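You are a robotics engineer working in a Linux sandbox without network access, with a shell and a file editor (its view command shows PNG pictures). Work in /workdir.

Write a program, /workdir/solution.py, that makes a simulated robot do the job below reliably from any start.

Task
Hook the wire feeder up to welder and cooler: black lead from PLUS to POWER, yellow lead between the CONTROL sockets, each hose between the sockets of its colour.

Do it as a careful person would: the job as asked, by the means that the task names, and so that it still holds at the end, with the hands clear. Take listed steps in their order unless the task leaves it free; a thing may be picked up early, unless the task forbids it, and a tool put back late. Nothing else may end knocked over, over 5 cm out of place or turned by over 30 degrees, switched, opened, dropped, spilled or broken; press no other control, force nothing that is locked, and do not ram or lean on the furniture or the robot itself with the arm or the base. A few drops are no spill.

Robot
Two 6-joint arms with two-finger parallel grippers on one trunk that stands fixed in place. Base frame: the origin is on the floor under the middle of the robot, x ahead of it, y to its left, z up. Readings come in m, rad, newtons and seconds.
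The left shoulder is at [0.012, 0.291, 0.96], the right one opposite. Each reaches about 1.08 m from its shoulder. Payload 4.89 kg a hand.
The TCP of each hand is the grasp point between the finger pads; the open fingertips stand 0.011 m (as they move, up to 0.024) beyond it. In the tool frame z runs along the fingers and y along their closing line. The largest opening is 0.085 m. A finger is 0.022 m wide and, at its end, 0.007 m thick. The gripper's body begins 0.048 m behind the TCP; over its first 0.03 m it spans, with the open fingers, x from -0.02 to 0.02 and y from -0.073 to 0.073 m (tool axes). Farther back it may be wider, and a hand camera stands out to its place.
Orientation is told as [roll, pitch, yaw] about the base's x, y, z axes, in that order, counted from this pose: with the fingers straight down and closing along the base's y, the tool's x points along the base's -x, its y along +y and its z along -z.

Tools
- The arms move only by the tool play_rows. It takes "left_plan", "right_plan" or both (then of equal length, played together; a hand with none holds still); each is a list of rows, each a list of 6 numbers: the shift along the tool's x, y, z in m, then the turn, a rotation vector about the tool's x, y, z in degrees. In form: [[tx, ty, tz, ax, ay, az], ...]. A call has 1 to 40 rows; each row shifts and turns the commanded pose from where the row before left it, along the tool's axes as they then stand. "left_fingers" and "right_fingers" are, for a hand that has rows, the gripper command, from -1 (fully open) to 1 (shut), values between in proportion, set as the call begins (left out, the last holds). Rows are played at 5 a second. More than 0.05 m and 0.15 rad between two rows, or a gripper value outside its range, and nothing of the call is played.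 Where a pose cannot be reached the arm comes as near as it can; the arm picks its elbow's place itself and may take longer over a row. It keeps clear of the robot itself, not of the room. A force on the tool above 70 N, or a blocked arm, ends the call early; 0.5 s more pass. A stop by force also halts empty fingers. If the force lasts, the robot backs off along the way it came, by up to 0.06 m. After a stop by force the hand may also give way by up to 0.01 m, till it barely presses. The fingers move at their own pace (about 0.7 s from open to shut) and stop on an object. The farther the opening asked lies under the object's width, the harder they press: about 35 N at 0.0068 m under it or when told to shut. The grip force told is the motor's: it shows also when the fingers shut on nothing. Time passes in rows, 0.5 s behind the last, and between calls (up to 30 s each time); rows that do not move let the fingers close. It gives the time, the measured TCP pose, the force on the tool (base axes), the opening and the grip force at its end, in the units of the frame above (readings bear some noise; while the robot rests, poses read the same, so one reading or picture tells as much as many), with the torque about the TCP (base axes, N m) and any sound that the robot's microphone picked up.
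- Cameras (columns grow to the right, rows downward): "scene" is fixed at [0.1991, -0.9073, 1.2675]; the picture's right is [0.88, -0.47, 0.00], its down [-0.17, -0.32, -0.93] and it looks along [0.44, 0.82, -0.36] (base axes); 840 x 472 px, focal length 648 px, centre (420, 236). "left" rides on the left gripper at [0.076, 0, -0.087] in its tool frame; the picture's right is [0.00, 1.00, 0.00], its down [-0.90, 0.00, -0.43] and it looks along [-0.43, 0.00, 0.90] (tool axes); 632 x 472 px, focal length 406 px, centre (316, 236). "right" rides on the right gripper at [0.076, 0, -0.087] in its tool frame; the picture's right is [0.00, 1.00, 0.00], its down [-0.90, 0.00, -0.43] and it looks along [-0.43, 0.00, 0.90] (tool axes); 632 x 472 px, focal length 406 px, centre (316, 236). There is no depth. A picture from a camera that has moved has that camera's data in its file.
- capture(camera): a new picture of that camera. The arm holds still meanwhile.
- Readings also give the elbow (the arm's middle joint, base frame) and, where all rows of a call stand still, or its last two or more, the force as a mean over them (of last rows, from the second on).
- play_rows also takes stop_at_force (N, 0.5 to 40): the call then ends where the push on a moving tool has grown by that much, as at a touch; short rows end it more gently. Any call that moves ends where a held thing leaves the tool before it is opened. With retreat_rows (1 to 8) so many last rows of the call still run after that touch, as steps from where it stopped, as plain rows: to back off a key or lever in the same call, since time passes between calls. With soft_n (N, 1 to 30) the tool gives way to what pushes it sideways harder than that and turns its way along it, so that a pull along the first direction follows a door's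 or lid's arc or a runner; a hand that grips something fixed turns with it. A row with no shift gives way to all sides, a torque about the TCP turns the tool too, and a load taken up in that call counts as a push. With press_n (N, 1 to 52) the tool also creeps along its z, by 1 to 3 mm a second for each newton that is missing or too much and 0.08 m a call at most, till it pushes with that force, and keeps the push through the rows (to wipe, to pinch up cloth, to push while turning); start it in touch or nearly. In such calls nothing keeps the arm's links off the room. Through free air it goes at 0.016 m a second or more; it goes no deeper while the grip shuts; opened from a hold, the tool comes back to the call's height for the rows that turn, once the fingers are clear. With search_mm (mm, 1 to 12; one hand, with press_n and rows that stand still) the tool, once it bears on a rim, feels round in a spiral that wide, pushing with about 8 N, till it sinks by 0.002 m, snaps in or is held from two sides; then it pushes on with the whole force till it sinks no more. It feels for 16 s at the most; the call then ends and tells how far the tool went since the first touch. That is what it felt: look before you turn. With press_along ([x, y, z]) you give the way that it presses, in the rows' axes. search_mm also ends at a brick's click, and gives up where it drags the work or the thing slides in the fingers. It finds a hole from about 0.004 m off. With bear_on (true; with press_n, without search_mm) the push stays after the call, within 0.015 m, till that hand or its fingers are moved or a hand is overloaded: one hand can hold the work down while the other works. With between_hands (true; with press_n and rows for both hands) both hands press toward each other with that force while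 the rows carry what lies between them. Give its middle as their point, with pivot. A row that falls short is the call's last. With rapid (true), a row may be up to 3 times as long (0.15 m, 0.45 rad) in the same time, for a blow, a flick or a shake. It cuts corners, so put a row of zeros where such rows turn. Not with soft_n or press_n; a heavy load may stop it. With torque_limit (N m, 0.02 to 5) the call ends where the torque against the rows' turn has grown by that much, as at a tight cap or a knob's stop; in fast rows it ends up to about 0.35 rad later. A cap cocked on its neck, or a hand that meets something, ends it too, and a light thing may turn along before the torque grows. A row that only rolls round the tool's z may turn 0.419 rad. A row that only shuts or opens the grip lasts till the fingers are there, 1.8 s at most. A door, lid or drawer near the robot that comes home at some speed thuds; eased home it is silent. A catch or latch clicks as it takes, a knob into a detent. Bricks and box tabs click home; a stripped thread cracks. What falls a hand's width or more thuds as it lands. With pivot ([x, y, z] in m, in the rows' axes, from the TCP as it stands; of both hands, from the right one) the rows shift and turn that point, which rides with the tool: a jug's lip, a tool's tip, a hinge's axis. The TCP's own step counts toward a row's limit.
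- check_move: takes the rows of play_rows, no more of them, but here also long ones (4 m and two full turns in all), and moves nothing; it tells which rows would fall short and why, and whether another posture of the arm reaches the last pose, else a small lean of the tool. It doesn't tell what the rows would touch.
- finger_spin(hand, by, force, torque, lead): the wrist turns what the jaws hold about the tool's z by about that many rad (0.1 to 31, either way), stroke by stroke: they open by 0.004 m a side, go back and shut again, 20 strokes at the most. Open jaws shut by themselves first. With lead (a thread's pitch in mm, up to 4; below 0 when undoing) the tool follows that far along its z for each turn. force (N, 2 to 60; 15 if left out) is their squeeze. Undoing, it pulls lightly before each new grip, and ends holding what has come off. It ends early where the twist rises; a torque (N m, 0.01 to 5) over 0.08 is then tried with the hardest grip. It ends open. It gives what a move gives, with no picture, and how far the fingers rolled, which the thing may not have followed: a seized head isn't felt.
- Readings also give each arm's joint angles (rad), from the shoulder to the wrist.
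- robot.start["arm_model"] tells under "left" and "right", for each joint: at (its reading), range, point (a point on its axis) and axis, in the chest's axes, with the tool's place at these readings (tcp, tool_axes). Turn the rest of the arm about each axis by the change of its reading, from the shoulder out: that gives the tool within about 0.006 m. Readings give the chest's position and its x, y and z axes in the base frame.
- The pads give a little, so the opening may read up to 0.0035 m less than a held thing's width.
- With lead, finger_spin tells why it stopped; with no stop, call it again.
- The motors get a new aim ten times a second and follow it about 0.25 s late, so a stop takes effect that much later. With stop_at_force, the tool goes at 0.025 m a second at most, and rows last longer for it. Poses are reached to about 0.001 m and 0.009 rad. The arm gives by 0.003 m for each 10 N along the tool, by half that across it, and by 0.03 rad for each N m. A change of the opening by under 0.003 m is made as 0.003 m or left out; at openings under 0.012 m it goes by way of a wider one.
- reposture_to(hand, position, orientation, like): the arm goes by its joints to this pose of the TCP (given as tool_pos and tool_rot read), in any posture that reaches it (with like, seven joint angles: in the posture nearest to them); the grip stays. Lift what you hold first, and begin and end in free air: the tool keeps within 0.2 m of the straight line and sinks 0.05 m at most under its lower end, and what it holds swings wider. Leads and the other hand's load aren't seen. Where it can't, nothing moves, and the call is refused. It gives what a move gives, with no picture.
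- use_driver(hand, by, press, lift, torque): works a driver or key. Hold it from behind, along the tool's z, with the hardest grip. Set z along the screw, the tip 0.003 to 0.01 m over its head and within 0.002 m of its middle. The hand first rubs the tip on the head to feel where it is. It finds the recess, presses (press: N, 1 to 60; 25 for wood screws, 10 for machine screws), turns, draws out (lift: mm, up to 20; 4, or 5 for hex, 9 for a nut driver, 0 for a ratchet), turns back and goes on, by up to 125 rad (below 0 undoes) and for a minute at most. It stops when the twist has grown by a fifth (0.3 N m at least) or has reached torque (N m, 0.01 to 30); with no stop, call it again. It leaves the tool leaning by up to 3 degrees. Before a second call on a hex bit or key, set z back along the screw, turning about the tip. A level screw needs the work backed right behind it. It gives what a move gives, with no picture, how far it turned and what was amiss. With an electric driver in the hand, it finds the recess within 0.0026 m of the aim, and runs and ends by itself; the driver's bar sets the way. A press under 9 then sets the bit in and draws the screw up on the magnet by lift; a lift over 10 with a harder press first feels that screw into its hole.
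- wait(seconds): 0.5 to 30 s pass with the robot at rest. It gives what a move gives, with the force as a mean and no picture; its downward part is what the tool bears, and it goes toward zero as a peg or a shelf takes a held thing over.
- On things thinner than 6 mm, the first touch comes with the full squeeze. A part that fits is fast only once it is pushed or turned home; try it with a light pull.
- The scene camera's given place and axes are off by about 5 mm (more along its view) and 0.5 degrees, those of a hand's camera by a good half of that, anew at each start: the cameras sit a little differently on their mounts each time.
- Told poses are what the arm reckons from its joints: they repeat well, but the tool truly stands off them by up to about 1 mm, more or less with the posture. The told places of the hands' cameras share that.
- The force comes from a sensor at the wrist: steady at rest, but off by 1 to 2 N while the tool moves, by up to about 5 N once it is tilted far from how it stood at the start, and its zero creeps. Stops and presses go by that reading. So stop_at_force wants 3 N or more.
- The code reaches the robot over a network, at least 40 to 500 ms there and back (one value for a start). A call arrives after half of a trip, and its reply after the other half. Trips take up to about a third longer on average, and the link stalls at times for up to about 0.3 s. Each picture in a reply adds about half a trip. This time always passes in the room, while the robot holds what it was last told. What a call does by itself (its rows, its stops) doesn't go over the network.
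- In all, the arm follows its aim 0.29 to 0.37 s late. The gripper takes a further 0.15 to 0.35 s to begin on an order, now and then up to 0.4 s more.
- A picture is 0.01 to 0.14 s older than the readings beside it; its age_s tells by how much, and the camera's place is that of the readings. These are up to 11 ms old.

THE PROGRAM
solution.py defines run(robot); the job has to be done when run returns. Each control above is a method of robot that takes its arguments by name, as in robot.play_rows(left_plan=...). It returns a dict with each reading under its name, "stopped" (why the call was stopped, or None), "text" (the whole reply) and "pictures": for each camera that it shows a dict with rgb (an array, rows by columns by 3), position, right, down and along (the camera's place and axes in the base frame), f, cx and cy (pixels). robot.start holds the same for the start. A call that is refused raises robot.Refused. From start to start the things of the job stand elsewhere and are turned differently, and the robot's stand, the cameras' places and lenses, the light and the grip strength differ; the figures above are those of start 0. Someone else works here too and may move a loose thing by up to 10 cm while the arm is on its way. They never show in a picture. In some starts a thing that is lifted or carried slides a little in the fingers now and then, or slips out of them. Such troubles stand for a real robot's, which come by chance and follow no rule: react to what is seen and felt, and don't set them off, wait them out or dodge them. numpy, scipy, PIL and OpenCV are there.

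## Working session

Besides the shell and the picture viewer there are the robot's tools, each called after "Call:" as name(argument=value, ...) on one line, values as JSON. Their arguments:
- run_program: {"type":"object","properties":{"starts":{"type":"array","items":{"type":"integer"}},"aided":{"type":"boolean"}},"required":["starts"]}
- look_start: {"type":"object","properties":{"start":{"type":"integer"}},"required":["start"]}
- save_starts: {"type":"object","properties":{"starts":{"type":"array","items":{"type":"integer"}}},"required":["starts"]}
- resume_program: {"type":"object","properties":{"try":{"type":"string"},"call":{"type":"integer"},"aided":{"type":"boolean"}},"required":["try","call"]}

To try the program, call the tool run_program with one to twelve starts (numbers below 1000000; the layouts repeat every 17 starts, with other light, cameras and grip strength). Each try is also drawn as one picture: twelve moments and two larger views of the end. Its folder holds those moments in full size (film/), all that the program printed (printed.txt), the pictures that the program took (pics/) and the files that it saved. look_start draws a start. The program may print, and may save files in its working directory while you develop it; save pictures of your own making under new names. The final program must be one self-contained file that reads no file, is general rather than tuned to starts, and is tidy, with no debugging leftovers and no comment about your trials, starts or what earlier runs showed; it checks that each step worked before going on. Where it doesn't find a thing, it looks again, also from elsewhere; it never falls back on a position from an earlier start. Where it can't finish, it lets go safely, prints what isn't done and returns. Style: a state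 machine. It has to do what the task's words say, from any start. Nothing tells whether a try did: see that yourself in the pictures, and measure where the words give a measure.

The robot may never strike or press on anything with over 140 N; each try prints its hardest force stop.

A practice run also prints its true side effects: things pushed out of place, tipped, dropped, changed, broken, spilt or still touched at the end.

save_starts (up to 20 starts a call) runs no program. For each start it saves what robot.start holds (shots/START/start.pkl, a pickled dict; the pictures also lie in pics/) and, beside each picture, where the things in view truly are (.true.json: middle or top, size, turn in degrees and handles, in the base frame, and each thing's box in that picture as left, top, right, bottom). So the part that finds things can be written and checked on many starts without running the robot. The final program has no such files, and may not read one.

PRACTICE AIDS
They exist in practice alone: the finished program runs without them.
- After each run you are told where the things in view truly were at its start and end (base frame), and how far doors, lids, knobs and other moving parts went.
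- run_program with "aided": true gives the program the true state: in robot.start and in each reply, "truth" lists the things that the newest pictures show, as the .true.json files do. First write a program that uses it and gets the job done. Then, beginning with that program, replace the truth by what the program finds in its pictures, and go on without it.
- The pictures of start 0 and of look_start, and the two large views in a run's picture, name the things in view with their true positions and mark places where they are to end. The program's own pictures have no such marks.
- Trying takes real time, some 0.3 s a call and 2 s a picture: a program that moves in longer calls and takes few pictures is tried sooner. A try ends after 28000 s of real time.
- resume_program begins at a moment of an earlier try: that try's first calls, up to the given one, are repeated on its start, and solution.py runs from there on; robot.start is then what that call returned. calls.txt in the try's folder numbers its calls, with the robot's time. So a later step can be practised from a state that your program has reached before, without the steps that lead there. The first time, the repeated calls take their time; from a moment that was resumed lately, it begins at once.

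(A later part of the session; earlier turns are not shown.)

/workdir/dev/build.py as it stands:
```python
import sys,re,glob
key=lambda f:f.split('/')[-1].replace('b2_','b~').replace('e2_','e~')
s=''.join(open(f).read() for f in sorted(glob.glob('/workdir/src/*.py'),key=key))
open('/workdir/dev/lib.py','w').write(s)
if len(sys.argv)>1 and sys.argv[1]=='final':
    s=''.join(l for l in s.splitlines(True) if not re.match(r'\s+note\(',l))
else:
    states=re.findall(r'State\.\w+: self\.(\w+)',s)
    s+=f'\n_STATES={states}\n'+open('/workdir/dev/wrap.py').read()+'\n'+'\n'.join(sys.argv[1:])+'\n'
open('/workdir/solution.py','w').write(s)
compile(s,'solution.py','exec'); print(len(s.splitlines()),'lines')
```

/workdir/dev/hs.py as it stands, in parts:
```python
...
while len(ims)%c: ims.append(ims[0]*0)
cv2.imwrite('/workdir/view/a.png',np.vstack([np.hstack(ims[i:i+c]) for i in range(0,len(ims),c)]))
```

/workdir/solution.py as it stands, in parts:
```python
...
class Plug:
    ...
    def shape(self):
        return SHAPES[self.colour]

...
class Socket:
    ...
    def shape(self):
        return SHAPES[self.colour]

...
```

Call:
run_program(starts=[132,133,135,136,137,139,145,147,151,160,161,180])

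```text
start 132: the program ran to its end; ended at 1015 s after 467 calls; force stops 0; side effects: none; picture: runs/035_start132/film.png
truly, at the start (base frame, m): black lead middle [0.456, -0.057, 0.746]; black plug middle [0.466, 0.07, 0.75], turned -33.0 degrees; black plug middle [0.567, 0.005, 0.75], turned -33.0 degrees; yellow lead middle [0.56, -0.16, 0.744]; yellow plug middle [0.621, -0.05, 0.749], turned -57.0 degrees; yellow plug middle [0.686, -0.151, 0.749], turned -57.0 degrees; blue hose middle [0.705, -0.316, 0.745]; blue plug middle [0.735, -0.191, 0.748], turned -41.0 degrees; blue plug middle [0.824, -0.272, 0.748], turned -41.0 degrees; red hose middle [0.743, -0.352, 0.747]; red plug middle [0.794, -0.234, 0.748], turned -50.0 degrees; red plug middle [0.863, -0.325, 0.748], turned -47.0 degrees; welder middle [0.704, 0.197, 0.891], turned -30.0 degrees
truly, at the end (base frame, m): black lead middle [0.599, -0.078, 0.772]; black plug middle [0.626, 0.065, 0.785], turned -31.0 degrees; black plug middle [0.718, -0.056, 0.785], turned -43.0 degrees; yellow lead middle [0.648, -0.106, 0.764]; yellow plug middle [0.682, 0.034, 0.785], turned -31.0 degrees; yellow plug middle [0.761, -0.092, 0.786], turned -43.0 degrees; blue hose middle [0.779, -0.265, 0.77]; blue plug middle [0.805, -0.127, 0.786], turned -42.0 degrees; blue plug middle [0.909, -0.25, 0.786], turned -44.0 degrees; red hose middle [0.829, -0.31, 0.774]; red plug middle [0.846, -0.165, 0.786], turned -41.0 degrees; red plug middle [0.967, -0.304, 0.786], turned -45.0 degrees; welder middle [0.704, 0.197, 0.891], turned -30.0 degrees; wire feeder middle [0.884, 0.0, 0.808], turned -43.0 degrees
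red hose: the plug sits askew in the fingers
blue hose: not yet latched at feeder IN

start 133: the program ran to its end; ended at 889 s after 483 calls; force stops 0; side effects: none; picture: runs/035_start133/film.png
truly, at the start (base frame, m): black lead middle [0.437, -0.048, 0.746]; black plug middle [0.474, 0.074, 0.75], turned -45.0 degrees; black plug middle [0.559, -0.01, 0.75], turned -45.0 degrees; yellow lead middle [0.594, -0.134, 0.744]; yellow plug middle [0.629, -0.013, 0.749], turned -44.0 degrees; yellow plug middle [0.715, -0.097, 0.749], turned -44.0 degrees; blue hose middle [0.705, -0.278, 0.745]; blue plug middle [0.759, -0.163, 0.748], turned -53.0 degrees; blue plug middle [0.831, -0.259, 0.748], turned -53.0 degrees; red hose middle [0.928, -0.483, 0.745]; red plug middle [0.881, -0.365, 0.748], turned -7.0 degrees; red plug middle [1.001, -0.378, 0.748], turned -6.0 degrees; welder middle [0.711, 0.17, 0.891], turned -43.0 degrees
truly, at the end (base frame, m): black lead middle [0.586, -0.078, 0.772]; black plug middle [0.606, 0.057, 0.785], turned -42.0 degrees; black plug middle [0.72, -0.057, 0.785], turned -47.0 degrees; yellow lead middle [0.631, -0.114, 0.762]; yellow plug middle [0.654, 0.016, 0.785], turned -43.0 degrees; yellow plug middle [0.76, -0.096, 0.786], turned -47.0 degrees; blue hose middle [0.791, -0.264, 0.771]; blue plug middle [0.802, -0.134, 0.786], turned -46.0 degrees; blue plug middle [0.933, -0.239, 0.786], turned -49.0 degrees; red hose middle [0.837, -0.312, 0.772]; red plug middle [0.841, -0.175, 0.786], turned -45.0 degrees; red plug middle [0.985, -0.298, 0.786], turned -50.0 degrees; welder middle [0.711, 0.17, 0.891], turned -43.0 degrees; wire feeder middle [0.889, -0.012, 0.808], turned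 -46.0 degrees
yellow lead: the plug had to be drawn out
red hose: the plug slipped from the fingers
blue hose: not yet latched at feeder IN

start 135: the program ran to its end; ended at 825 s after 434 calls; force stops 0; side effects: none; picture: runs/035_start135/film.png
truly, at the start (base frame, m): black lead middle [0.421, -0.019, 0.746]; black plug middle [0.394, 0.105, 0.75], turned -16.0 degrees; black plug middle [0.509, 0.073, 0.75], turned -15.0 degrees; yellow lead middle [0.507, -0.197, 0.744]; yellow plug middle [0.538, -0.075, 0.749], turned -42.0 degrees; yellow plug middle [0.627, -0.156, 0.749], turned -42.0 degrees; blue hose middle [0.62, -0.278, 0.747]; blue plug middle [0.679, -0.167, 0.748], turned -56.0 degrees; blue plug middle [0.745, -0.257, 0.748], turned -54.0 degrees; red hose middle [0.692, -0.353, 0.745]; red plug middle [0.72, -0.229, 0.748], turned -41.0 degrees; red plug middle [0.811, -0.307, 0.748], turned -41.0 degrees; welder middle [0.668, 0.188, 0.891], turned -46.0 degrees
truly, at the end (base frame, m): black lead middle [0.539, -0.055, 0.773]; black plug middle [0.557, 0.082, 0.786], turned -45.0 degrees; black plug middle [0.674, -0.037, 0.786], turned -45.0 degrees; yellow lead middle [0.584, -0.093, 0.765]; yellow plug middle [0.603, 0.037, 0.785], turned -47.0 degrees; yellow plug middle [0.717, -0.073, 0.785], turned -44.0 degrees; blue hose middle [0.723, -0.252, 0.772]; blue plug middle [0.761, -0.11, 0.786], turned -43.0 degrees; blue plug middle [0.852, -0.255, 0.786], turned -49.0 degrees; red hose middle [0.771, -0.298, 0.77]; red plug middle [0.802, -0.148, 0.786], turned -42.0 degrees; red plug middle [0.905, -0.315, 0.786], turned -49.0 degrees; welder middle [0.668, 0.188, 0.891], turned -46.0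 degrees; wire feeder middle [0.842, 0.018, 0.808], turned -43.0 degrees
red hose: not yet latched at feeder OUT

start 136: the program ran to its end; ended at 899 s after 402 calls; force stops 0; side effects: none; picture: runs/035_start136/film.png
truly, at the start (base frame, m): black lead middle [0.404, -0.072, 0.746]; black plug middle [0.479, 0.032, 0.75], turned -64.0 degrees; black plug middle [0.532, -0.076, 0.75], turned -64.0 degrees; yellow lead middle [0.618, -0.322, 0.744]; yellow plug middle [0.668, -0.206, 0.749], turned -51.0 degrees; yellow plug middle [0.742, -0.301, 0.749], turned -50.0 degrees; blue hose middle [0.698, -0.359, 0.747]; blue plug middle [0.712, -0.232, 0.748], turned -34.0 degrees; blue plug middle [0.811, -0.299, 0.748], turned -34.0 degrees; red hose middle [0.799, -0.444, 0.745]; red plug middle [0.87, -0.337, 0.748], turned -61.0 degrees; red plug middle [0.926, -0.443, 0.748], turned -62.0 degrees; welder middle [0.682, 0.138, 0.891], turned -45.0 degrees
truly, at the end (base frame, m): black lead middle [0.563, -0.1, 0.769]; black plug middle [0.574, 0.029, 0.785], turned -44.0 degrees; black plug middle [0.7, -0.07, 0.785], turned -47.0 degrees; yellow lead middle [0.63, -0.154, 0.773]; yellow plug middle [0.621, -0.015, 0.786], turned -44.0 degrees; yellow plug middle [0.741, -0.111, 0.786], turned -43.0 degrees; blue hose middle [0.754, -0.254, 0.778]; blue plug middle [0.782, -0.147, 0.786], turned -47.0 degrees; blue plug middle [0.909, -0.253, 0.786], turned -54.0 degrees; red hose middle [0.81, -0.325, 0.771]; red plug middle [0.821, -0.188, 0.786], turned -45.0 degrees; red plug middle [0.957, -0.317, 0.786], turned -53.0 degrees; welder middle [0.682, 0.138, 0.891], turned -45.0 degrees

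start 137: the program ran to its end; ended at 735 s after 387 calls; force stops 0; side effects: none; picture: runs/035_start137/film.png
truly, at the start (base frame, m): black lead middle [0.458, -0.143, 0.745]; black plug middle [0.484, -0.018, 0.75], turned -40.0 degrees; black plug middle [0.576, -0.095, 0.75], turned -40.0 degrees; yellow lead middle [0.64, -0.204, 0.744]; yellow plug middle [0.669, -0.082, 0.749], turned -42.0 degrees; yellow plug middle [0.759, -0.162, 0.749], turned -43.0 degrees; blue hose middle [0.691, -0.26, 0.747]; blue plug middle [0.689, -0.131, 0.748], turned -27.0 degrees; blue plug middle [0.797, -0.19, 0.748], turned -28.0 degrees; red hose middle [0.654, -0.288, 0.749]; red plug middle [0.78, -0.277, 0.75], turned -111.0 degrees; red plug middle [0.746, -0.359, 0.748], turned -97.0 degrees; welder middle [0.698, 0.226, 0.891], turned -40.0 degrees; wire feeder middle [0.857, 0.026, 0.808], turned -47.0 degrees
truly, at the end (base frame, m): black lead middle [0.563, -0.028, 0.77]; black plug middle [0.599, 0.11, 0.785], turned -41.0 degrees; black plug middle [0.688, -0.017, 0.785], turned -48.0 degrees; yellow lead middle [0.607, -0.066, 0.774]; yellow plug middle [0.649, 0.07, 0.785], turned -41.0 degrees; yellow plug middle [0.728, -0.057, 0.786], turned -47.0 degrees; blue hose middle [0.751, -0.228, 0.771]; blue plug middle [0.769, -0.095, 0.786], turned -46.0 degrees; blue plug middle [0.888, -0.209, 0.786], turned -46.0 degrees; red hose middle [0.8, -0.276, 0.774]; red plug middle [0.808, -0.136, 0.786], turned -45.0 degrees; red plug middle [0.945, -0.266, 0.786], turned -46.0 degrees; welder middle [0.698, 0.226, 0.891], turned -40.0 degrees; wire feeder middle [0.857, 0.027, 0.808], turned -47.0 degrees

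start 139: the program ran to its end; ended at 824 s after 432 calls; force stops 0; side effects: none; picture: runs/035_start139/film.png
truly, at the start (base frame, m): black lead middle [0.451, -0.116, 0.746]; black plug middle [0.489, 0.006, 0.75], turned -45.0 degrees; black plug middle [0.573, -0.08, 0.75], turned -45.0 degrees; yellow lead middle [0.608, -0.251, 0.744]; yellow plug middle [0.617, -0.126, 0.749], turned -32.0 degrees; yellow plug middle [0.718, -0.19, 0.749], turned -32.0 degrees; blue hose middle [0.732, -0.388, 0.745]; blue plug middle [0.744, -0.261, 0.748], turned -33.0 degrees; blue plug middle [0.845, -0.327, 0.748], turned -33.0 degrees; red hose middle [0.791, -0.537, 0.744]; red plug middle [0.813, -0.411, 0.748], turned -38.0 degrees; red plug middle [0.908, -0.484, 0.748], turned -37.0 degrees; welder middle [0.717, 0.097, 0.891], turned -45.0 degrees
truly, at the end (base frame, m): black lead middle [0.578, -0.143, 0.772]; black plug middle [0.608, -0.012, 0.785], turned -44.0 degrees; black plug middle [0.707, -0.122, 0.785], turned -47.0 degrees; yellow lead middle [0.622, -0.182, 0.764]; yellow plug middle [0.654, -0.056, 0.785], turned -45.0 degrees; yellow plug middle [0.747, -0.161, 0.786], turned -47.0 degrees; blue hose middle [0.784, -0.33, 0.771]; blue plug middle [0.789, -0.199, 0.786], turned -46.0 degrees; blue plug middle [0.927, -0.304, 0.786], turned -47.0 degrees; red hose middle [0.83, -0.378, 0.773]; red plug middle [0.827, -0.24, 0.786], turned -45.0 degrees; red plug middle [0.981, -0.363, 0.786], turned -49.0 degrees; welder middle [0.717, 0.097, 0.891], turned -45.0 degrees; wire feeder middle [0.876, -0.078, 0.808], turned -47.0 degrees
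blue hose: not yet latched at feeder IN

start 145: the program ran to its end; ended at 970 s after 489 calls; force stops 0; side effects: none; picture: runs/035_start145/film.png
truly, at the start (base frame, m): black lead middle [0.536, -0.044, 0.747]; black plug middle [0.59, 0.071, 0.75], turned -53.0 degrees; black plug middle [0.663, -0.024, 0.75], turned -53.0 degrees; yellow lead middle [0.597, -0.114, 0.745]; yellow plug middle [0.606, 0.011, 0.749], turned -33.0 degrees; yellow plug middle [0.707, -0.053, 0.75], turned -32.0 degrees; blue hose middle [0.697, -0.168, 0.747]; blue plug middle [0.778, -0.072, 0.748], turned -69.0 degrees; blue plug middle [0.826, -0.186, 0.748], turned -71.0 degrees; red hose middle [0.796, -0.304, 0.745]; red plug middle [0.897, -0.226, 0.748], turned -80.0 degrees; red plug middle [0.917, -0.344, 0.748], turned -80.0 degrees; welder middle [0.736, 0.261, 0.891], turned -42.0 degrees
truly, at the end (base frame, m): black lead middle [0.597, 0.01, 0.771]; black plug middle [0.633, 0.148, 0.785], turned -42.0 degrees; black plug middle [0.722, 0.021, 0.785], turned -46.0 degrees; yellow lead middle [0.646, -0.03, 0.763]; yellow plug middle [0.681, 0.106, 0.785], turned -41.0 degrees; yellow plug middle [0.764, -0.017, 0.785], turned -43.0 degrees; blue hose middle [0.788, -0.195, 0.77]; blue plug middle [0.807, -0.053, 0.786], turned -44.0 degrees; blue plug middle [0.921, -0.185, 0.786], turned -42.0 degrees; red hose middle [0.839, -0.241, 0.774]; red plug middle [0.847, -0.093, 0.786], turned -43.0 degrees; red plug middle [0.98, -0.238, 0.786], turned -42.0 degrees; welder middle [0.736, 0.261, 0.891], turned -42.0 degrees; wire feeder middle [0.891, 0.071, 0.808], turned -45.0 degrees
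red hose: not yet latched at feeder OUT
blue hose: the plug had to be drawn out
blue hose: not yet latched at feeder IN

start 147: the program ran to its end; ended at 852 s after 408 calls; force stops 0; side effects: none; picture: runs/035_start147/film.png
truly, at the start (base frame, m): black lead middle [0.431, -0.062, 0.746]; black plug middle [0.478, 0.057, 0.75], turned -49.0 degrees; black plug middle [0.556, -0.034, 0.75], turned -49.0 degrees; yellow lead middle [0.626, -0.179, 0.746]; yellow plug middle [0.623, -0.052, 0.75], turned -25.0 degrees; yellow plug middle [0.731, -0.109, 0.749], turned -29.0 degrees; blue hose middle [0.609, -0.18, 0.747]; blue plug middle [0.688, -0.077, 0.748], turned -64.0 degrees; blue plug middle [0.735, -0.189, 0.749], turned -66.0 degrees; red hose middle [0.877, -0.43, 0.745]; red plug middle [0.924, -0.312, 0.748], turned -50.0 degrees; red plug middle [1.002, -0.403, 0.748], turned -50.0 degrees; welder middle [0.712, 0.164, 0.891], turned -48.0 degrees; wire feeder middle [0.885, -0.004, 0.808], turned -46.0 degrees
truly, at the end (base frame, m): black lead middle [0.579, -0.07, 0.773]; black plug middle [0.598, 0.061, 0.785], turned -47.0 degrees; black plug middle [0.716, -0.049, 0.786], turned -48.0 degrees; yellow lead middle [0.626, -0.113, 0.763]; yellow plug middle [0.642, 0.015, 0.787], turned -48.0 degrees; yellow plug middle [0.756, -0.089, 0.785], turned -46.0 degrees; blue hose middle [0.783, -0.251, 0.773]; blue plug middle [0.799, -0.126, 0.786], turned -46.0 degrees; blue plug middle [0.924, -0.221, 0.786], turned -54.0 degrees; red hose middle [0.824, -0.299, 0.768]; red plug middle [0.838, -0.167, 0.786], turned -45.0 degrees; red plug middle [0.97, -0.286, 0.785], turned -55.0 degrees; welder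 middle [0.712, 0.164, 0.891], turned -48.0 degrees; wire feeder middle [0.885, -0.004, 0.808], turned -46.0 degrees

start 151: the program ran to its end; ended at 1034 s after 466 calls; force stops 0; side effects: none; picture: runs/035_start151/film.png
truly, at the start (base frame, m): black lead middle [0.447, 0.076, 0.746]; black plug middle [0.533, 0.17, 0.75], turned -71.0 degrees; black plug middle [0.573, 0.056, 0.75], turned -71.0 degrees; yellow lead middle [0.613, -0.072, 0.744]; yellow plug middle [0.674, 0.038, 0.749], turned -57.0 degrees; yellow plug middle [0.739, -0.063, 0.749], turned -57.0 degrees; blue hose middle [0.715, -0.214, 0.745]; blue plug middle [0.806, -0.124, 0.748], turned -73.0 degrees; blue plug middle [0.84, -0.239, 0.748], turned -73.0 degrees; red hose middle [0.852, -0.358, 0.745]; red plug middle [0.932, -0.259, 0.748], turned -67.0 degrees; red plug middle [0.979, -0.369, 0.748], turned -67.0 degrees; welder middle [0.774, 0.224, 0.891], turned -45.0 degrees
truly, at the end (base frame, m): black lead middle [0.618, -0.021, 0.772]; black plug middle [0.665, 0.116, 0.785], turned -45.0 degrees; black plug middle [0.741, -0.017, 0.786], turned -48.0 degrees; yellow lead middle [0.661, -0.055, 0.763]; yellow plug middle [0.711, 0.072, 0.785], turned -46.0 degrees; yellow plug middle [0.781, -0.058, 0.785], turned -46.0 degrees; blue hose middle [0.825, -0.215, 0.769]; blue plug middle [0.823, -0.095, 0.786], turned -46.0 degrees; blue plug middle [0.972, -0.175, 0.785], turned -50.0 degrees; red hose middle [0.871, -0.264, 0.771]; red plug middle [0.861, -0.136, 0.786], turned -45.0 degrees; red plug middle [1.024, -0.235, 0.786], turned -50.0 degrees; welder middle [0.774, 0.224, 0.891], turned -45.0 degrees; wire feeder middle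 [0.91, 0.026, 0.808], turned -47.0 degrees
black lead: not yet latched at welder PLUS
yellow lead: the plug had to be drawn out

start 160: the program ran to its end; ended at 1195 s after 529 calls; force stops 0; side effects: none; picture: runs/035_start160/film.png
truly, at the start (base frame, m): black lead middle [0.488, -0.034, 0.746]; black plug middle [0.467, 0.092, 0.75], turned -19.0 degrees; black plug middle [0.581, 0.053, 0.75], turned -19.0 degrees; yellow lead middle [0.616, -0.258, 0.744]; yellow plug middle [0.648, -0.136, 0.749], turned -43.0 degrees; yellow plug middle [0.735, -0.219, 0.749], turned -43.0 degrees; blue hose middle [0.666, -0.255, 0.747]; blue plug middle [0.708, -0.134, 0.748], turned -46.0 degrees; blue plug middle [0.789, -0.222, 0.748], turned -47.0 degrees; red hose middle [0.66, -0.379, 0.75]; red plug middle [0.677, -0.254, 0.75], turned -39.0 degrees; red plug middle [0.778, -0.326, 0.748], turned -37.0 degrees; welder middle [0.69, 0.206, 0.891], turned -45.0 degrees; wire feeder middle [0.856, 0.023, 0.808], turned -46.0 degrees
truly, at the end (base frame, m): black lead middle [0.556, -0.039, 0.768]; black plug middle [0.583, 0.096, 0.785], turned -44.0 degrees; black plug middle [0.687, -0.024, 0.785], turned -47.0 degrees; yellow lead middle [0.603, -0.079, 0.77]; yellow plug middle [0.63, 0.052, 0.786], turned -44.0 degrees; yellow plug middle [0.728, -0.064, 0.786], turned -43.0 degrees; blue hose middle [0.752, -0.229, 0.772]; blue plug middle [0.771, -0.1, 0.786], turned -45.0 degrees; blue plug middle [0.888, -0.202, 0.786], turned -50.0 degrees; red hose middle [0.802, -0.262, 0.811]; red plug middle [0.81, -0.14, 0.786], turned -45.0 degrees; red plug middle [0.94, -0.264, 0.786], turned -49.0 degrees; welder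 middle [0.69, 0.206, 0.891], turned -45.0 degrees; wire feeder middle [0.856, 0.023, 0.808], turned -46.0 degrees
red hose: the way to the socket failed
blue hose: the plug had to be drawn out

start 161: the program ran to its end; ended at 851 s after 433 calls; force stops 0; side effects: none; picture: runs/035_start161/film.png
truly, at the start (base frame, m): black lead middle [0.354, -0.119, 0.745]; black plug middle [0.399, 0.0, 0.75], turned -49.0 degrees; black plug middle [0.478, -0.09, 0.75], turned -49.0 degrees; yellow lead middle [0.573, -0.205, 0.744]; yellow plug middle [0.562, -0.08, 0.749], turned -23.0 degrees; yellow plug middle [0.672, -0.127, 0.749], turned -23.0 degrees; blue hose middle [0.756, -0.344, 0.747]; blue plug middle [0.763, -0.209, 0.748], turned -32.0 degrees; blue plug middle [0.889, -0.306, 0.748], turned -47.0 degrees; red hose middle [0.747, -0.348, 0.747]; red plug middle [0.867, -0.287, 0.748], turned -89.0 degrees; red plug middle [0.851, -0.417, 0.748], turned -92.0 degrees; welder middle [0.655, 0.186, 0.891], turned -43.0 degrees; wire feeder middle [0.819, -0.004, 0.808], turned -45.0 degrees
truly, at the end (base frame, m): black lead middle [0.522, -0.065, 0.772]; black plug middle [0.551, 0.072, 0.785], turned -42.0 degrees; black plug middle [0.65, -0.051, 0.786], turned -47.0 degrees; yellow lead middle [0.567, -0.102, 0.765]; yellow plug middle [0.599, 0.031, 0.785], turned -43.0 degrees; yellow plug middle [0.692, -0.09, 0.786], turned -46.0 degrees; blue hose middle [0.719, -0.265, 0.77]; blue plug middle [0.734, -0.127, 0.786], turned -44.0 degrees; blue plug middle [0.857, -0.251, 0.786], turned -46.0 degrees; red hose middle [0.767, -0.311, 0.774]; red plug middle [0.773, -0.167, 0.786], turned -44.0 degrees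; red plug middle [0.913, -0.308, 0.786], turned -47.0 degrees; welder middle [0.655, 0.186, 0.891], turned -43.0 degrees; wire feeder middle [0.819, -0.004, 0.808], turned -45.0 degrees
red hose: the plug had to be drawn out

start 180: the program ran to its end; ended at 945 s after 437 calls; force stops 0; side effects: none; picture: runs/035_start180/film.png
truly, at the start (base frame, m): black lead middle [0.326, -0.005, 0.746]; black plug middle [0.417, 0.084, 0.75], turned -74.0 degrees; black plug middle [0.451, -0.032, 0.75], turned -74.0 degrees; yellow lead middle [0.535, -0.198, 0.746]; yellow plug middle [0.64, -0.119, 0.749], turned -79.0 degrees; yellow plug middle [0.65, -0.251, 0.75], turned -86.0 degrees; blue hose middle [0.64, -0.282, 0.745]; blue plug middle [0.698, -0.166, 0.748], turned -54.0 degrees; blue plug middle [0.765, -0.266, 0.748], turned -53.0 degrees; red hose middle [0.804, -0.42, 0.745]; red plug middle [0.882, -0.319, 0.748], turned -66.0 degrees; red plug middle [0.931, -0.428, 0.748], turned -66.0 degrees; welder middle [0.648, 0.184, 0.891], turned -40.0 degrees
truly, at the end (base frame, m): black lead middle [0.521, -0.074, 0.771]; black plug middle [0.549, 0.066, 0.785], turned -39.0 degrees; black plug middle [0.651, -0.063, 0.785], turned -48.0 degrees; yellow lead middle [0.563, -0.104, 0.763]; yellow plug middle [0.6, 0.028, 0.786], turned -40.0 degrees; yellow plug middle [0.69, -0.103, 0.785], turned -49.0 degrees; blue hose middle [0.728, -0.266, 0.771]; blue plug middle [0.732, -0.142, 0.786], turned -47.0 degrees; blue plug middle [0.871, -0.232, 0.786], turned -49.0 degrees; red hose middle [0.774, -0.315, 0.772]; red plug middle [0.771, -0.183, 0.786], turned -46.0 degrees; red plug middle [0.924, -0.292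, 0.786], turned -49.0 degrees; welder middle [0.648, 0.184, 0.891], turned -40.0 degrees; wire feeder middle [0.821, -0.021, 0.808], turned -47.0 degrees
yellow lead: the plug had to be drawn out
```

```bash
cd /workdir && cp solution.py /tmp/now.py && python3 dev/build.py final && cmp solution.py /tmp/now.py && echo same && ls runs/035_start160 && python3 - <<'E'
import cv2,numpy as np,glob
ims=[]
for s in (132,133,135,136,137,139,145,147,151,160,161,180):
    f=sorted(glob.glob(f'runs/035_start{s}/film/*'))
    f=[x for x in f if 'end' not in x][-1]
    im=cv2.imread(f); h,w=im.shape[:2]
    im=im[int(.2*h):int(.95*h),int(.25*w):int(.97*w)]
    im=cv2.resize(im,(600,int(600*im.shape[0]/im.shape[1])),interpolation=cv2.INTER_AREA); cv2.putText(im,str(s),(5,25),0,0.9,(0,160,0),2); ims.append(im)
cv2.imwrite('view/a.png',np.vstack([np.hstack(ims[i:i+3]) for i in range(0,12,3)]))
E
grep -c . runs/035_start*/printed.txt | tr '\n' ' '; grep -l "Not done" runs/035_start*/printed.txt
```

```text
1820 lines
same
calls.txt
film
film.png
pics
printed.txt
solution.py
runs/035_start132/printed.txt:2 runs/035_start133/printed.txt:3 runs/035_start135/printed.txt:1 runs/035_start136/printed.txt:0 runs/035_start137/printed.txt:0 runs/035_start139/printed.txt:1 runs/035_start145/printed.txt:3 runs/035_start147/printed.txt:0 runs/035_start151/printed.txt:2 runs/035_start160/printed.txt:2 runs/035_start161/printed.txt:1 runs/035_start180/printed.txt:1 
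```

View /workdir/view/a.png

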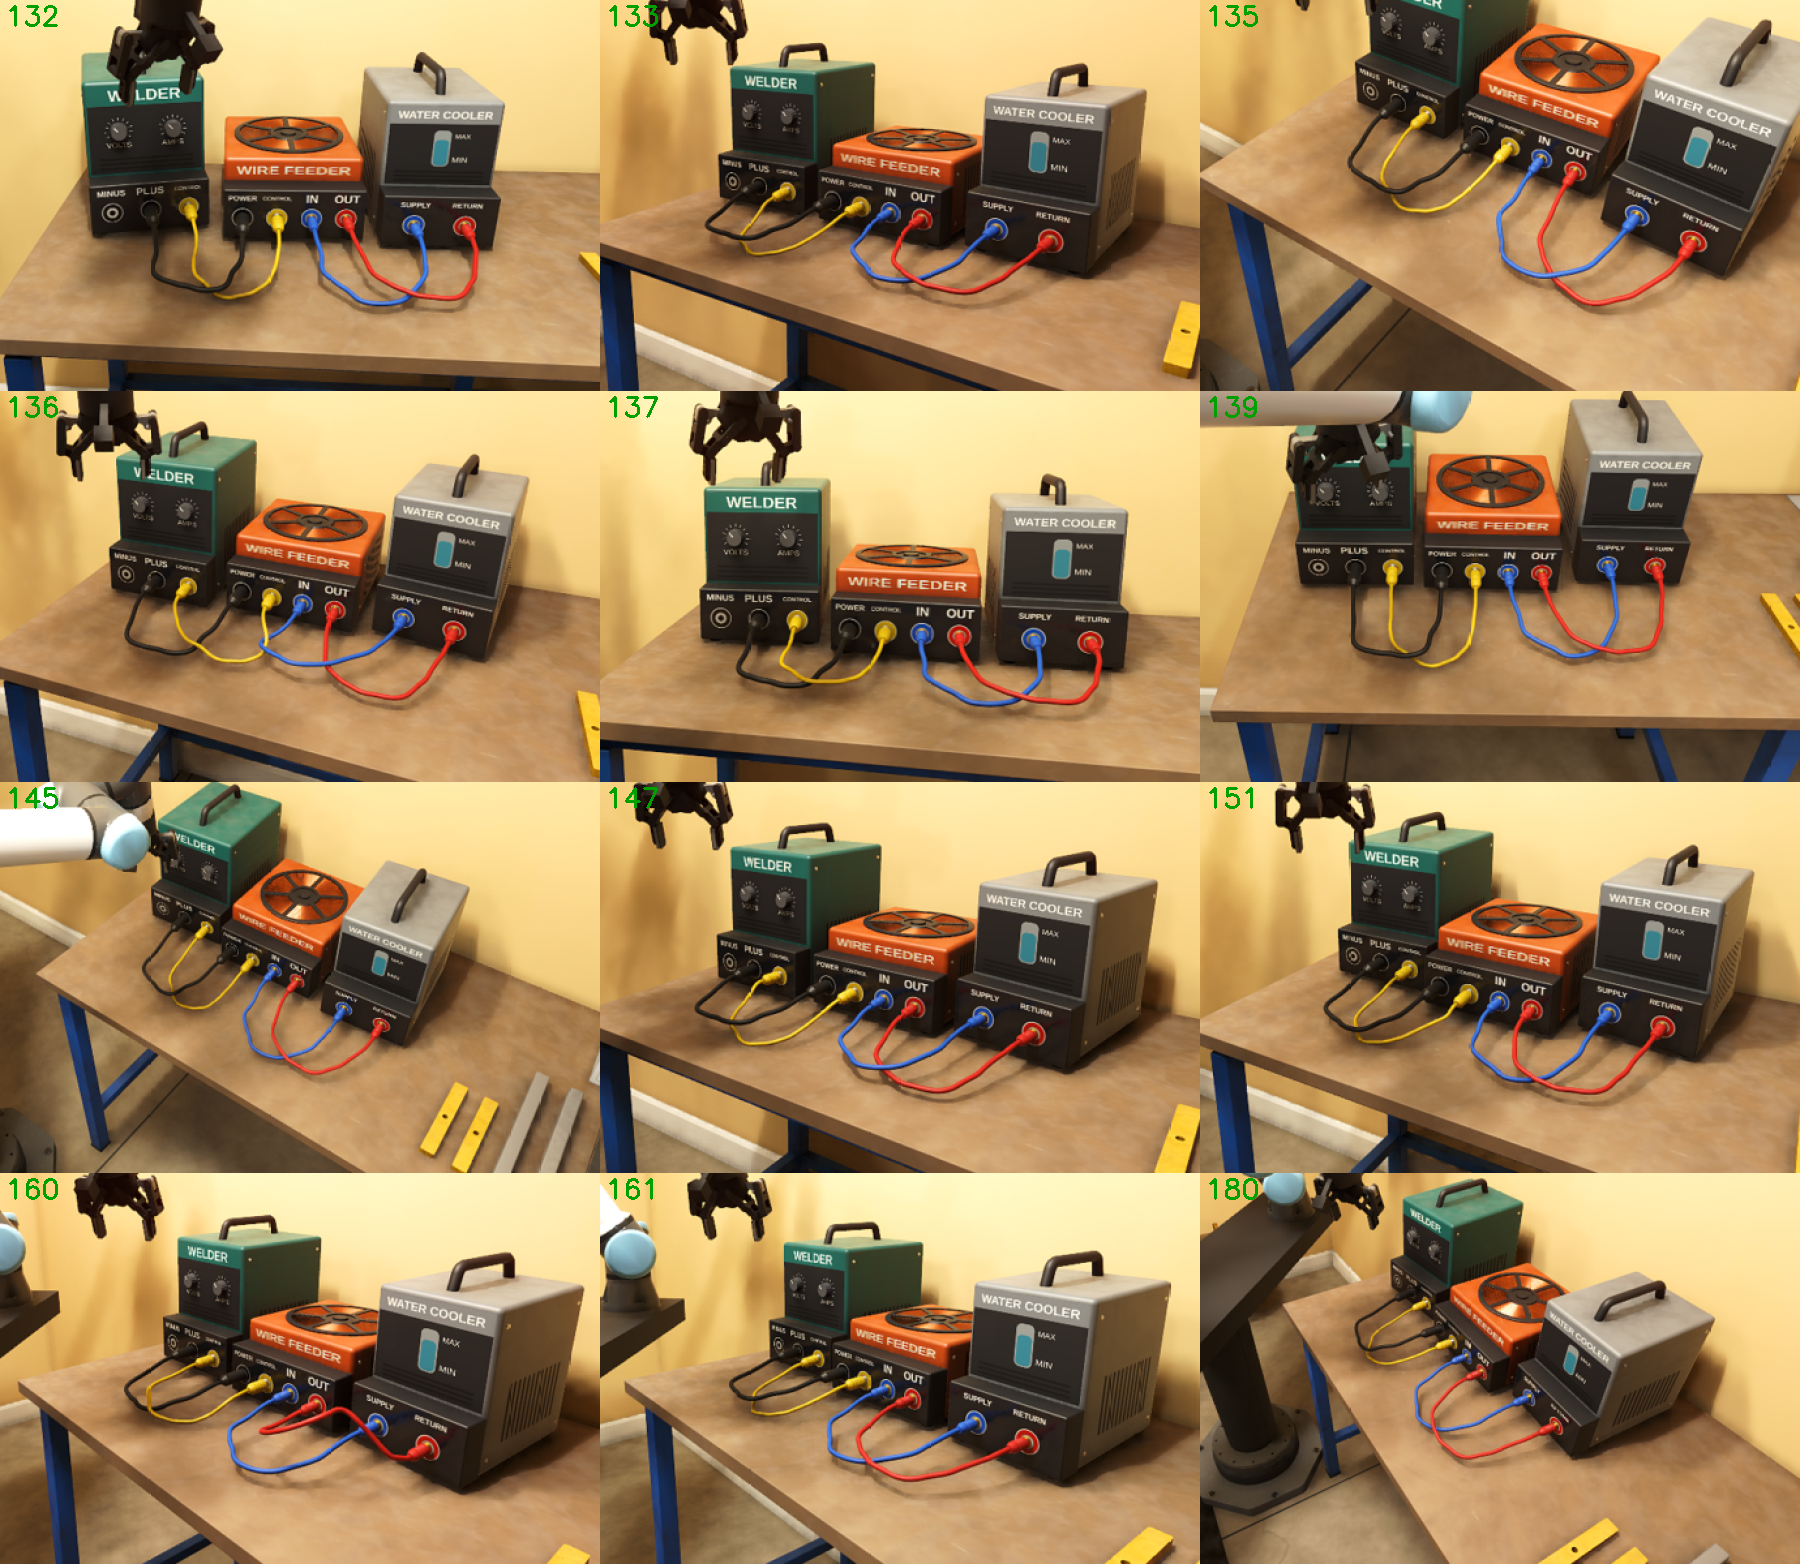

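View /workdir/runs/035_start160/film.png

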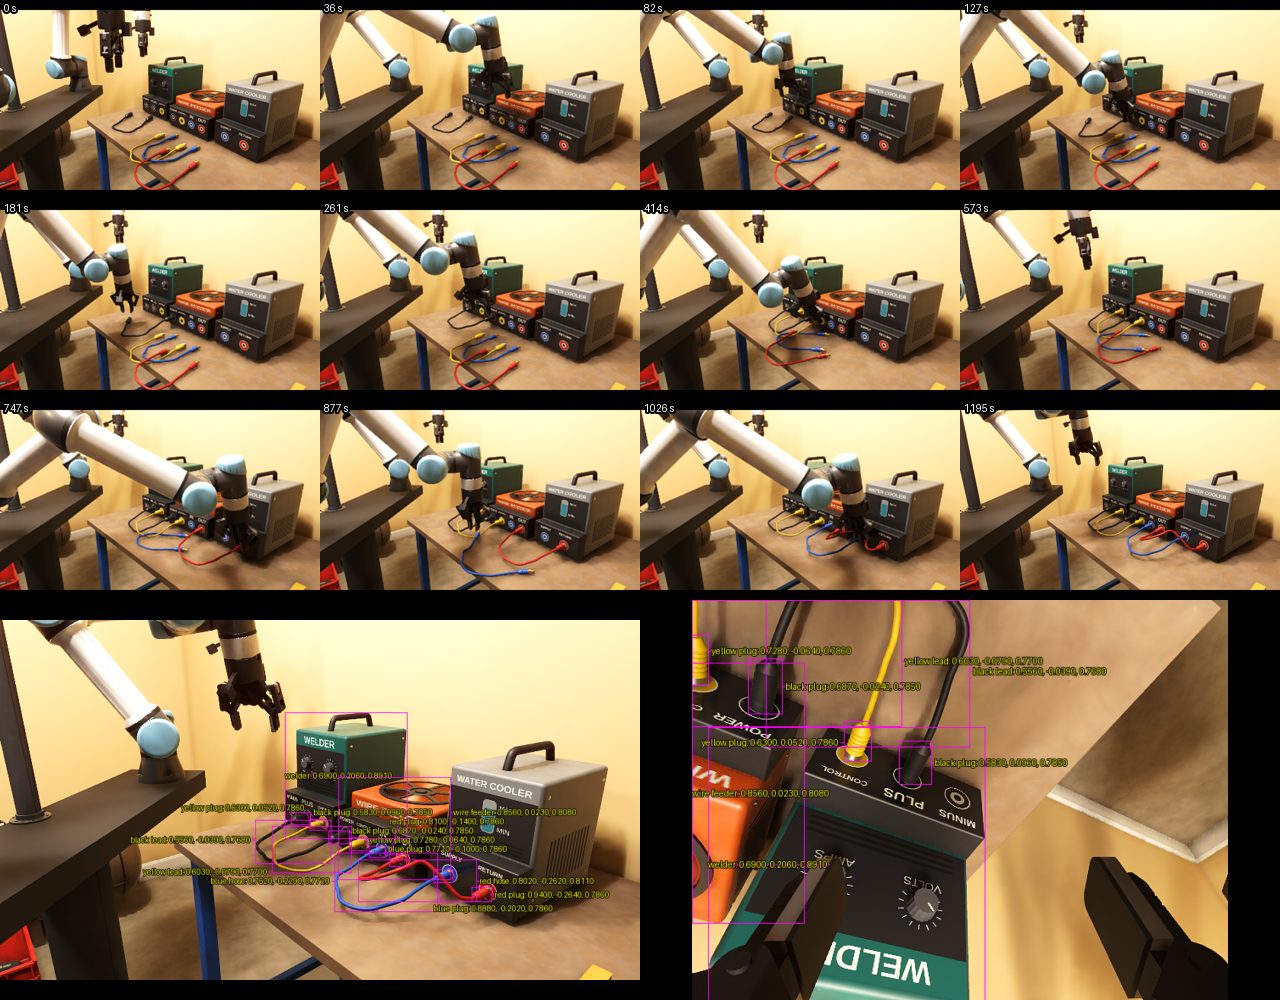

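```bash
cd /workdir && cp solution.py /tmp/solution_check.py && wc -l solution.py && python3 -m py_compile solution.py && echo compiled && grep -nE "open\(|pickle|\.json|truth|imwrite|\.save\(" solution.py | head; ls -la solution.py; ls -d */ | head -50; head -40 solution.py
```

```text
1820 solution.py
compiled
-rw-r--r-- 1 agent agent 90052 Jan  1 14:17 solution.py
__pycache__/
dev/
pics/
runs/
shots/
src/
start0/
view/
"""Hook the wire feeder up to the welder and the water cooler.

The right hand does the work and sees with its own camera; the left hand is parked.
A state machine (class Job) surveys the sockets, then, plug by plug, finds, grips,
carries and pushes home, and at last inspects every socket. Units are m, rad and N.
"""
from dataclasses import dataclass, replace
from enum import Enum, auto
from itertools import combinations, product

import cv2
import numpy as np
from scipy.ndimage import gaussian_filter1d, map_coordinates
from scipy.optimize import least_squares
from scipy.spatial import cKDTree
from scipy.spatial.transform import Rotation

UP = np.array([0.0, 0.0, 1.0])
DEG = np.pi / 180


# ---------------------------------------------------------------- geometry

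def ahead(heading):
    return np.array([np.cos(heading), np.sin(heading), 0.0])


def leftward(heading):
    return np.array([-np.sin(heading), np.cos(heading), 0.0])


def bearing(vector):
    return float(np.arctan2(vector[1], vector[0]))


def wrap(angle):
    return (angle + np.pi) % (2 * np.pi) - np.pi


def length(vector):
```

```bash
cd /workdir && ls runs | tail -5; d=$(ls -d runs/*035* | head -1); echo $d; ls -la $d | head -20; find runs -name "*.py" | tail -5; md5sum solution.py /tmp/*.py 2>/dev/null | head -20; ls -la --time-style=full-iso src dev/build.py solution.py
```

```text
035_start147
035_start151
035_start160
035_start161
035_start180
runs/035_start132
total 1544
drwxr-xr-x   4 agent agent    4096 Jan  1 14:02 .
drwxr-xr-x 139 agent agent    4096 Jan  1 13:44 ..
-rw-r--r--   1 agent agent    9929 Jan  1  1970 calls.txt
drwxr-xr-x   2 agent agent    4096 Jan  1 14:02 film
-rw-r--r--   1 agent agent 1446262 Jan  1  1970 film.png
drwxr-xr-x   2 agent agent   12288 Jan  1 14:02 pics
-rw-r--r--   1 agent agent      85 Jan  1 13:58 printed.txt
-rw-r--r--   1 agent agent   90052 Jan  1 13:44 solution.py
runs/008_start4/solution.py
runs/035_start132/solution.py
runs/035_start139/solution.py
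runs/017_start46/solution.py
runs/030_start115/solution.py
bba71200379a04f983877aad1e2d5382  solution.py
e86a5f5c57f3931ed38d6dc02d2d8d9b  /tmp/e1.py
7d6c4d08cd39e0afc96fc87e13bceadc  /tmp/e2.py
3958b009e2a5a42e2fa6d44f63412491  /tmp/e3.py
3faeab0e48191dc2e09c7e028fdbcd29  /tmp/e4.py
b9d57d0f5a945812decd1a77c6378c9f  /tmp/e5.py
e0b5a2ac5f36ca0e3e8d3e168e00e6db  /tmp/e6.py
3616adbca3062805f96fefcc3964a20c  /tmp/e7.py
b939cd308e448d469a03915cef2b52b2  /tmp/e8.py
1939972a6b72463d3b183d607f15fb48  /tmp/len.py
bba71200379a04f983877aad1e2d5382  /tmp/now.py
c72626479472d1f8f5da2c8593e085fa  /tmp/probe.py
bba71200379a04f983877aad1e2d5382  /tmp/solution_check.py
edaebf0188ff6234ed11c8a6971fb4a1  /tmp/v.py
099672a680f4f102722d7b11f664fed3  /tmp/wrap1.py
-rw-r--r-- 1 agent agent   603 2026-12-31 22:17:38.686603376 +0000 dev/build.py
-rw-r--r-- 1 agent agent 90052 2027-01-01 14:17:08.115751680 +0000 solution.py

src:
total 116
drwxr-xr-x  2 agent agent  4096 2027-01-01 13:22:56.317321125 +0000 .
drwxr-xr-x 10 agent agent  4096 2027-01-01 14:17:31.746230584 +0000 ..
-rw-r--r--  1 agent agent  5366 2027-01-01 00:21:51.964401511 +0000 a_head.py
-rw-r--r--  1 agent agent  7995 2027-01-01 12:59:38.898976484 +0000 b2_machines.py
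-rw-r--r--  1 agent agent  5789 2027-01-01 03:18:56.886734887 +0000 b_rings.py
-rw-r--r--  1 agent agent 17441 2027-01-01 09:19:44.202312338 +0000 c_plugs.py
-rw-r--r--  1 agent agent  5857 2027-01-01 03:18:56.887794808 +0000 d_arm.py
-rw-r--r--  1 agent agent 22900 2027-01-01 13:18:47.587900509 +0000 e2_hand.py
-rw-r--r--  1 agent agent  4103 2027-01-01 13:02:50.109733178 +0000 e_room.py
-rw-r--r--  1 agent agent 21807 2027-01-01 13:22:56.317321125 +0000 f_job.py
```

```bash
cd /workdir && md5sum solution.py runs/035_start*/solution.py && tail -n 3 runs/035_start*/printed.txt
```

```text
bba71200379a04f983877aad1e2d5382  solution.py
bba71200379a04f983877aad1e2d5382  runs/035_start132/solution.py
bba71200379a04f983877aad1e2d5382  runs/035_start133/solution.py
bba71200379a04f983877aad1e2d5382  runs/035_start135/solution.py
bba71200379a04f983877aad1e2d5382  runs/035_start136/solution.py
bba71200379a04f983877aad1e2d5382  runs/035_start137/solution.py
bba71200379a04f983877aad1e2d5382  runs/035_start139/solution.py
bba71200379a04f983877aad1e2d5382  runs/035_start145/solution.py
bba71200379a04f983877aad1e2d5382  runs/035_start147/solution.py
bba71200379a04f983877aad1e2d5382  runs/035_start151/solution.py
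bba71200379a04f983877aad1e2d5382  runs/035_start160/solution.py
bba71200379a04f983877aad1e2d5382  runs/035_start161/solution.py
bba71200379a04f983877aad1e2d5382  runs/035_start180/solution.py
==> runs/035_start132/printed.txt <==
red hose: the plug sits askew in the fingers
blue hose: not yet latched at feeder IN

==> runs/035_start133/printed.txt <==
yellow lead: the plug had to be drawn out
red hose: the plug slipped from the fingers
blue hose: not yet latched at feeder IN

==> runs/035_start135/printed.txt <==
red hose: not yet latched at feeder OUT

==> runs/035_start136/printed.txt <==

==> runs/035_start137/printed.txt <==

==> runs/035_start139/printed.txt <==
blue hose: not yet latched at feeder IN

==> runs/035_start145/printed.txt <==
red hose: not yet latched at feeder OUT
blue hose: the plug had to be drawn out
blue hose: not yet latched at feeder IN

==> runs/035_start147/printed.txt <==

==> runs/035_start151/printed.txt <==
black lead: not yet latched at welder PLUS
yellow lead: the plug had to be drawn out

==> runs/035_start160/printed.txt <==
red hose: the way to the socket failed
blue hose: the plug had to be drawn out

==> runs/035_start161/printed.txt <==
red hose: the plug had to be drawn out

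==> runs/035_start180/printed.txt <==
yellow lead: the plug had to be drawn out
```

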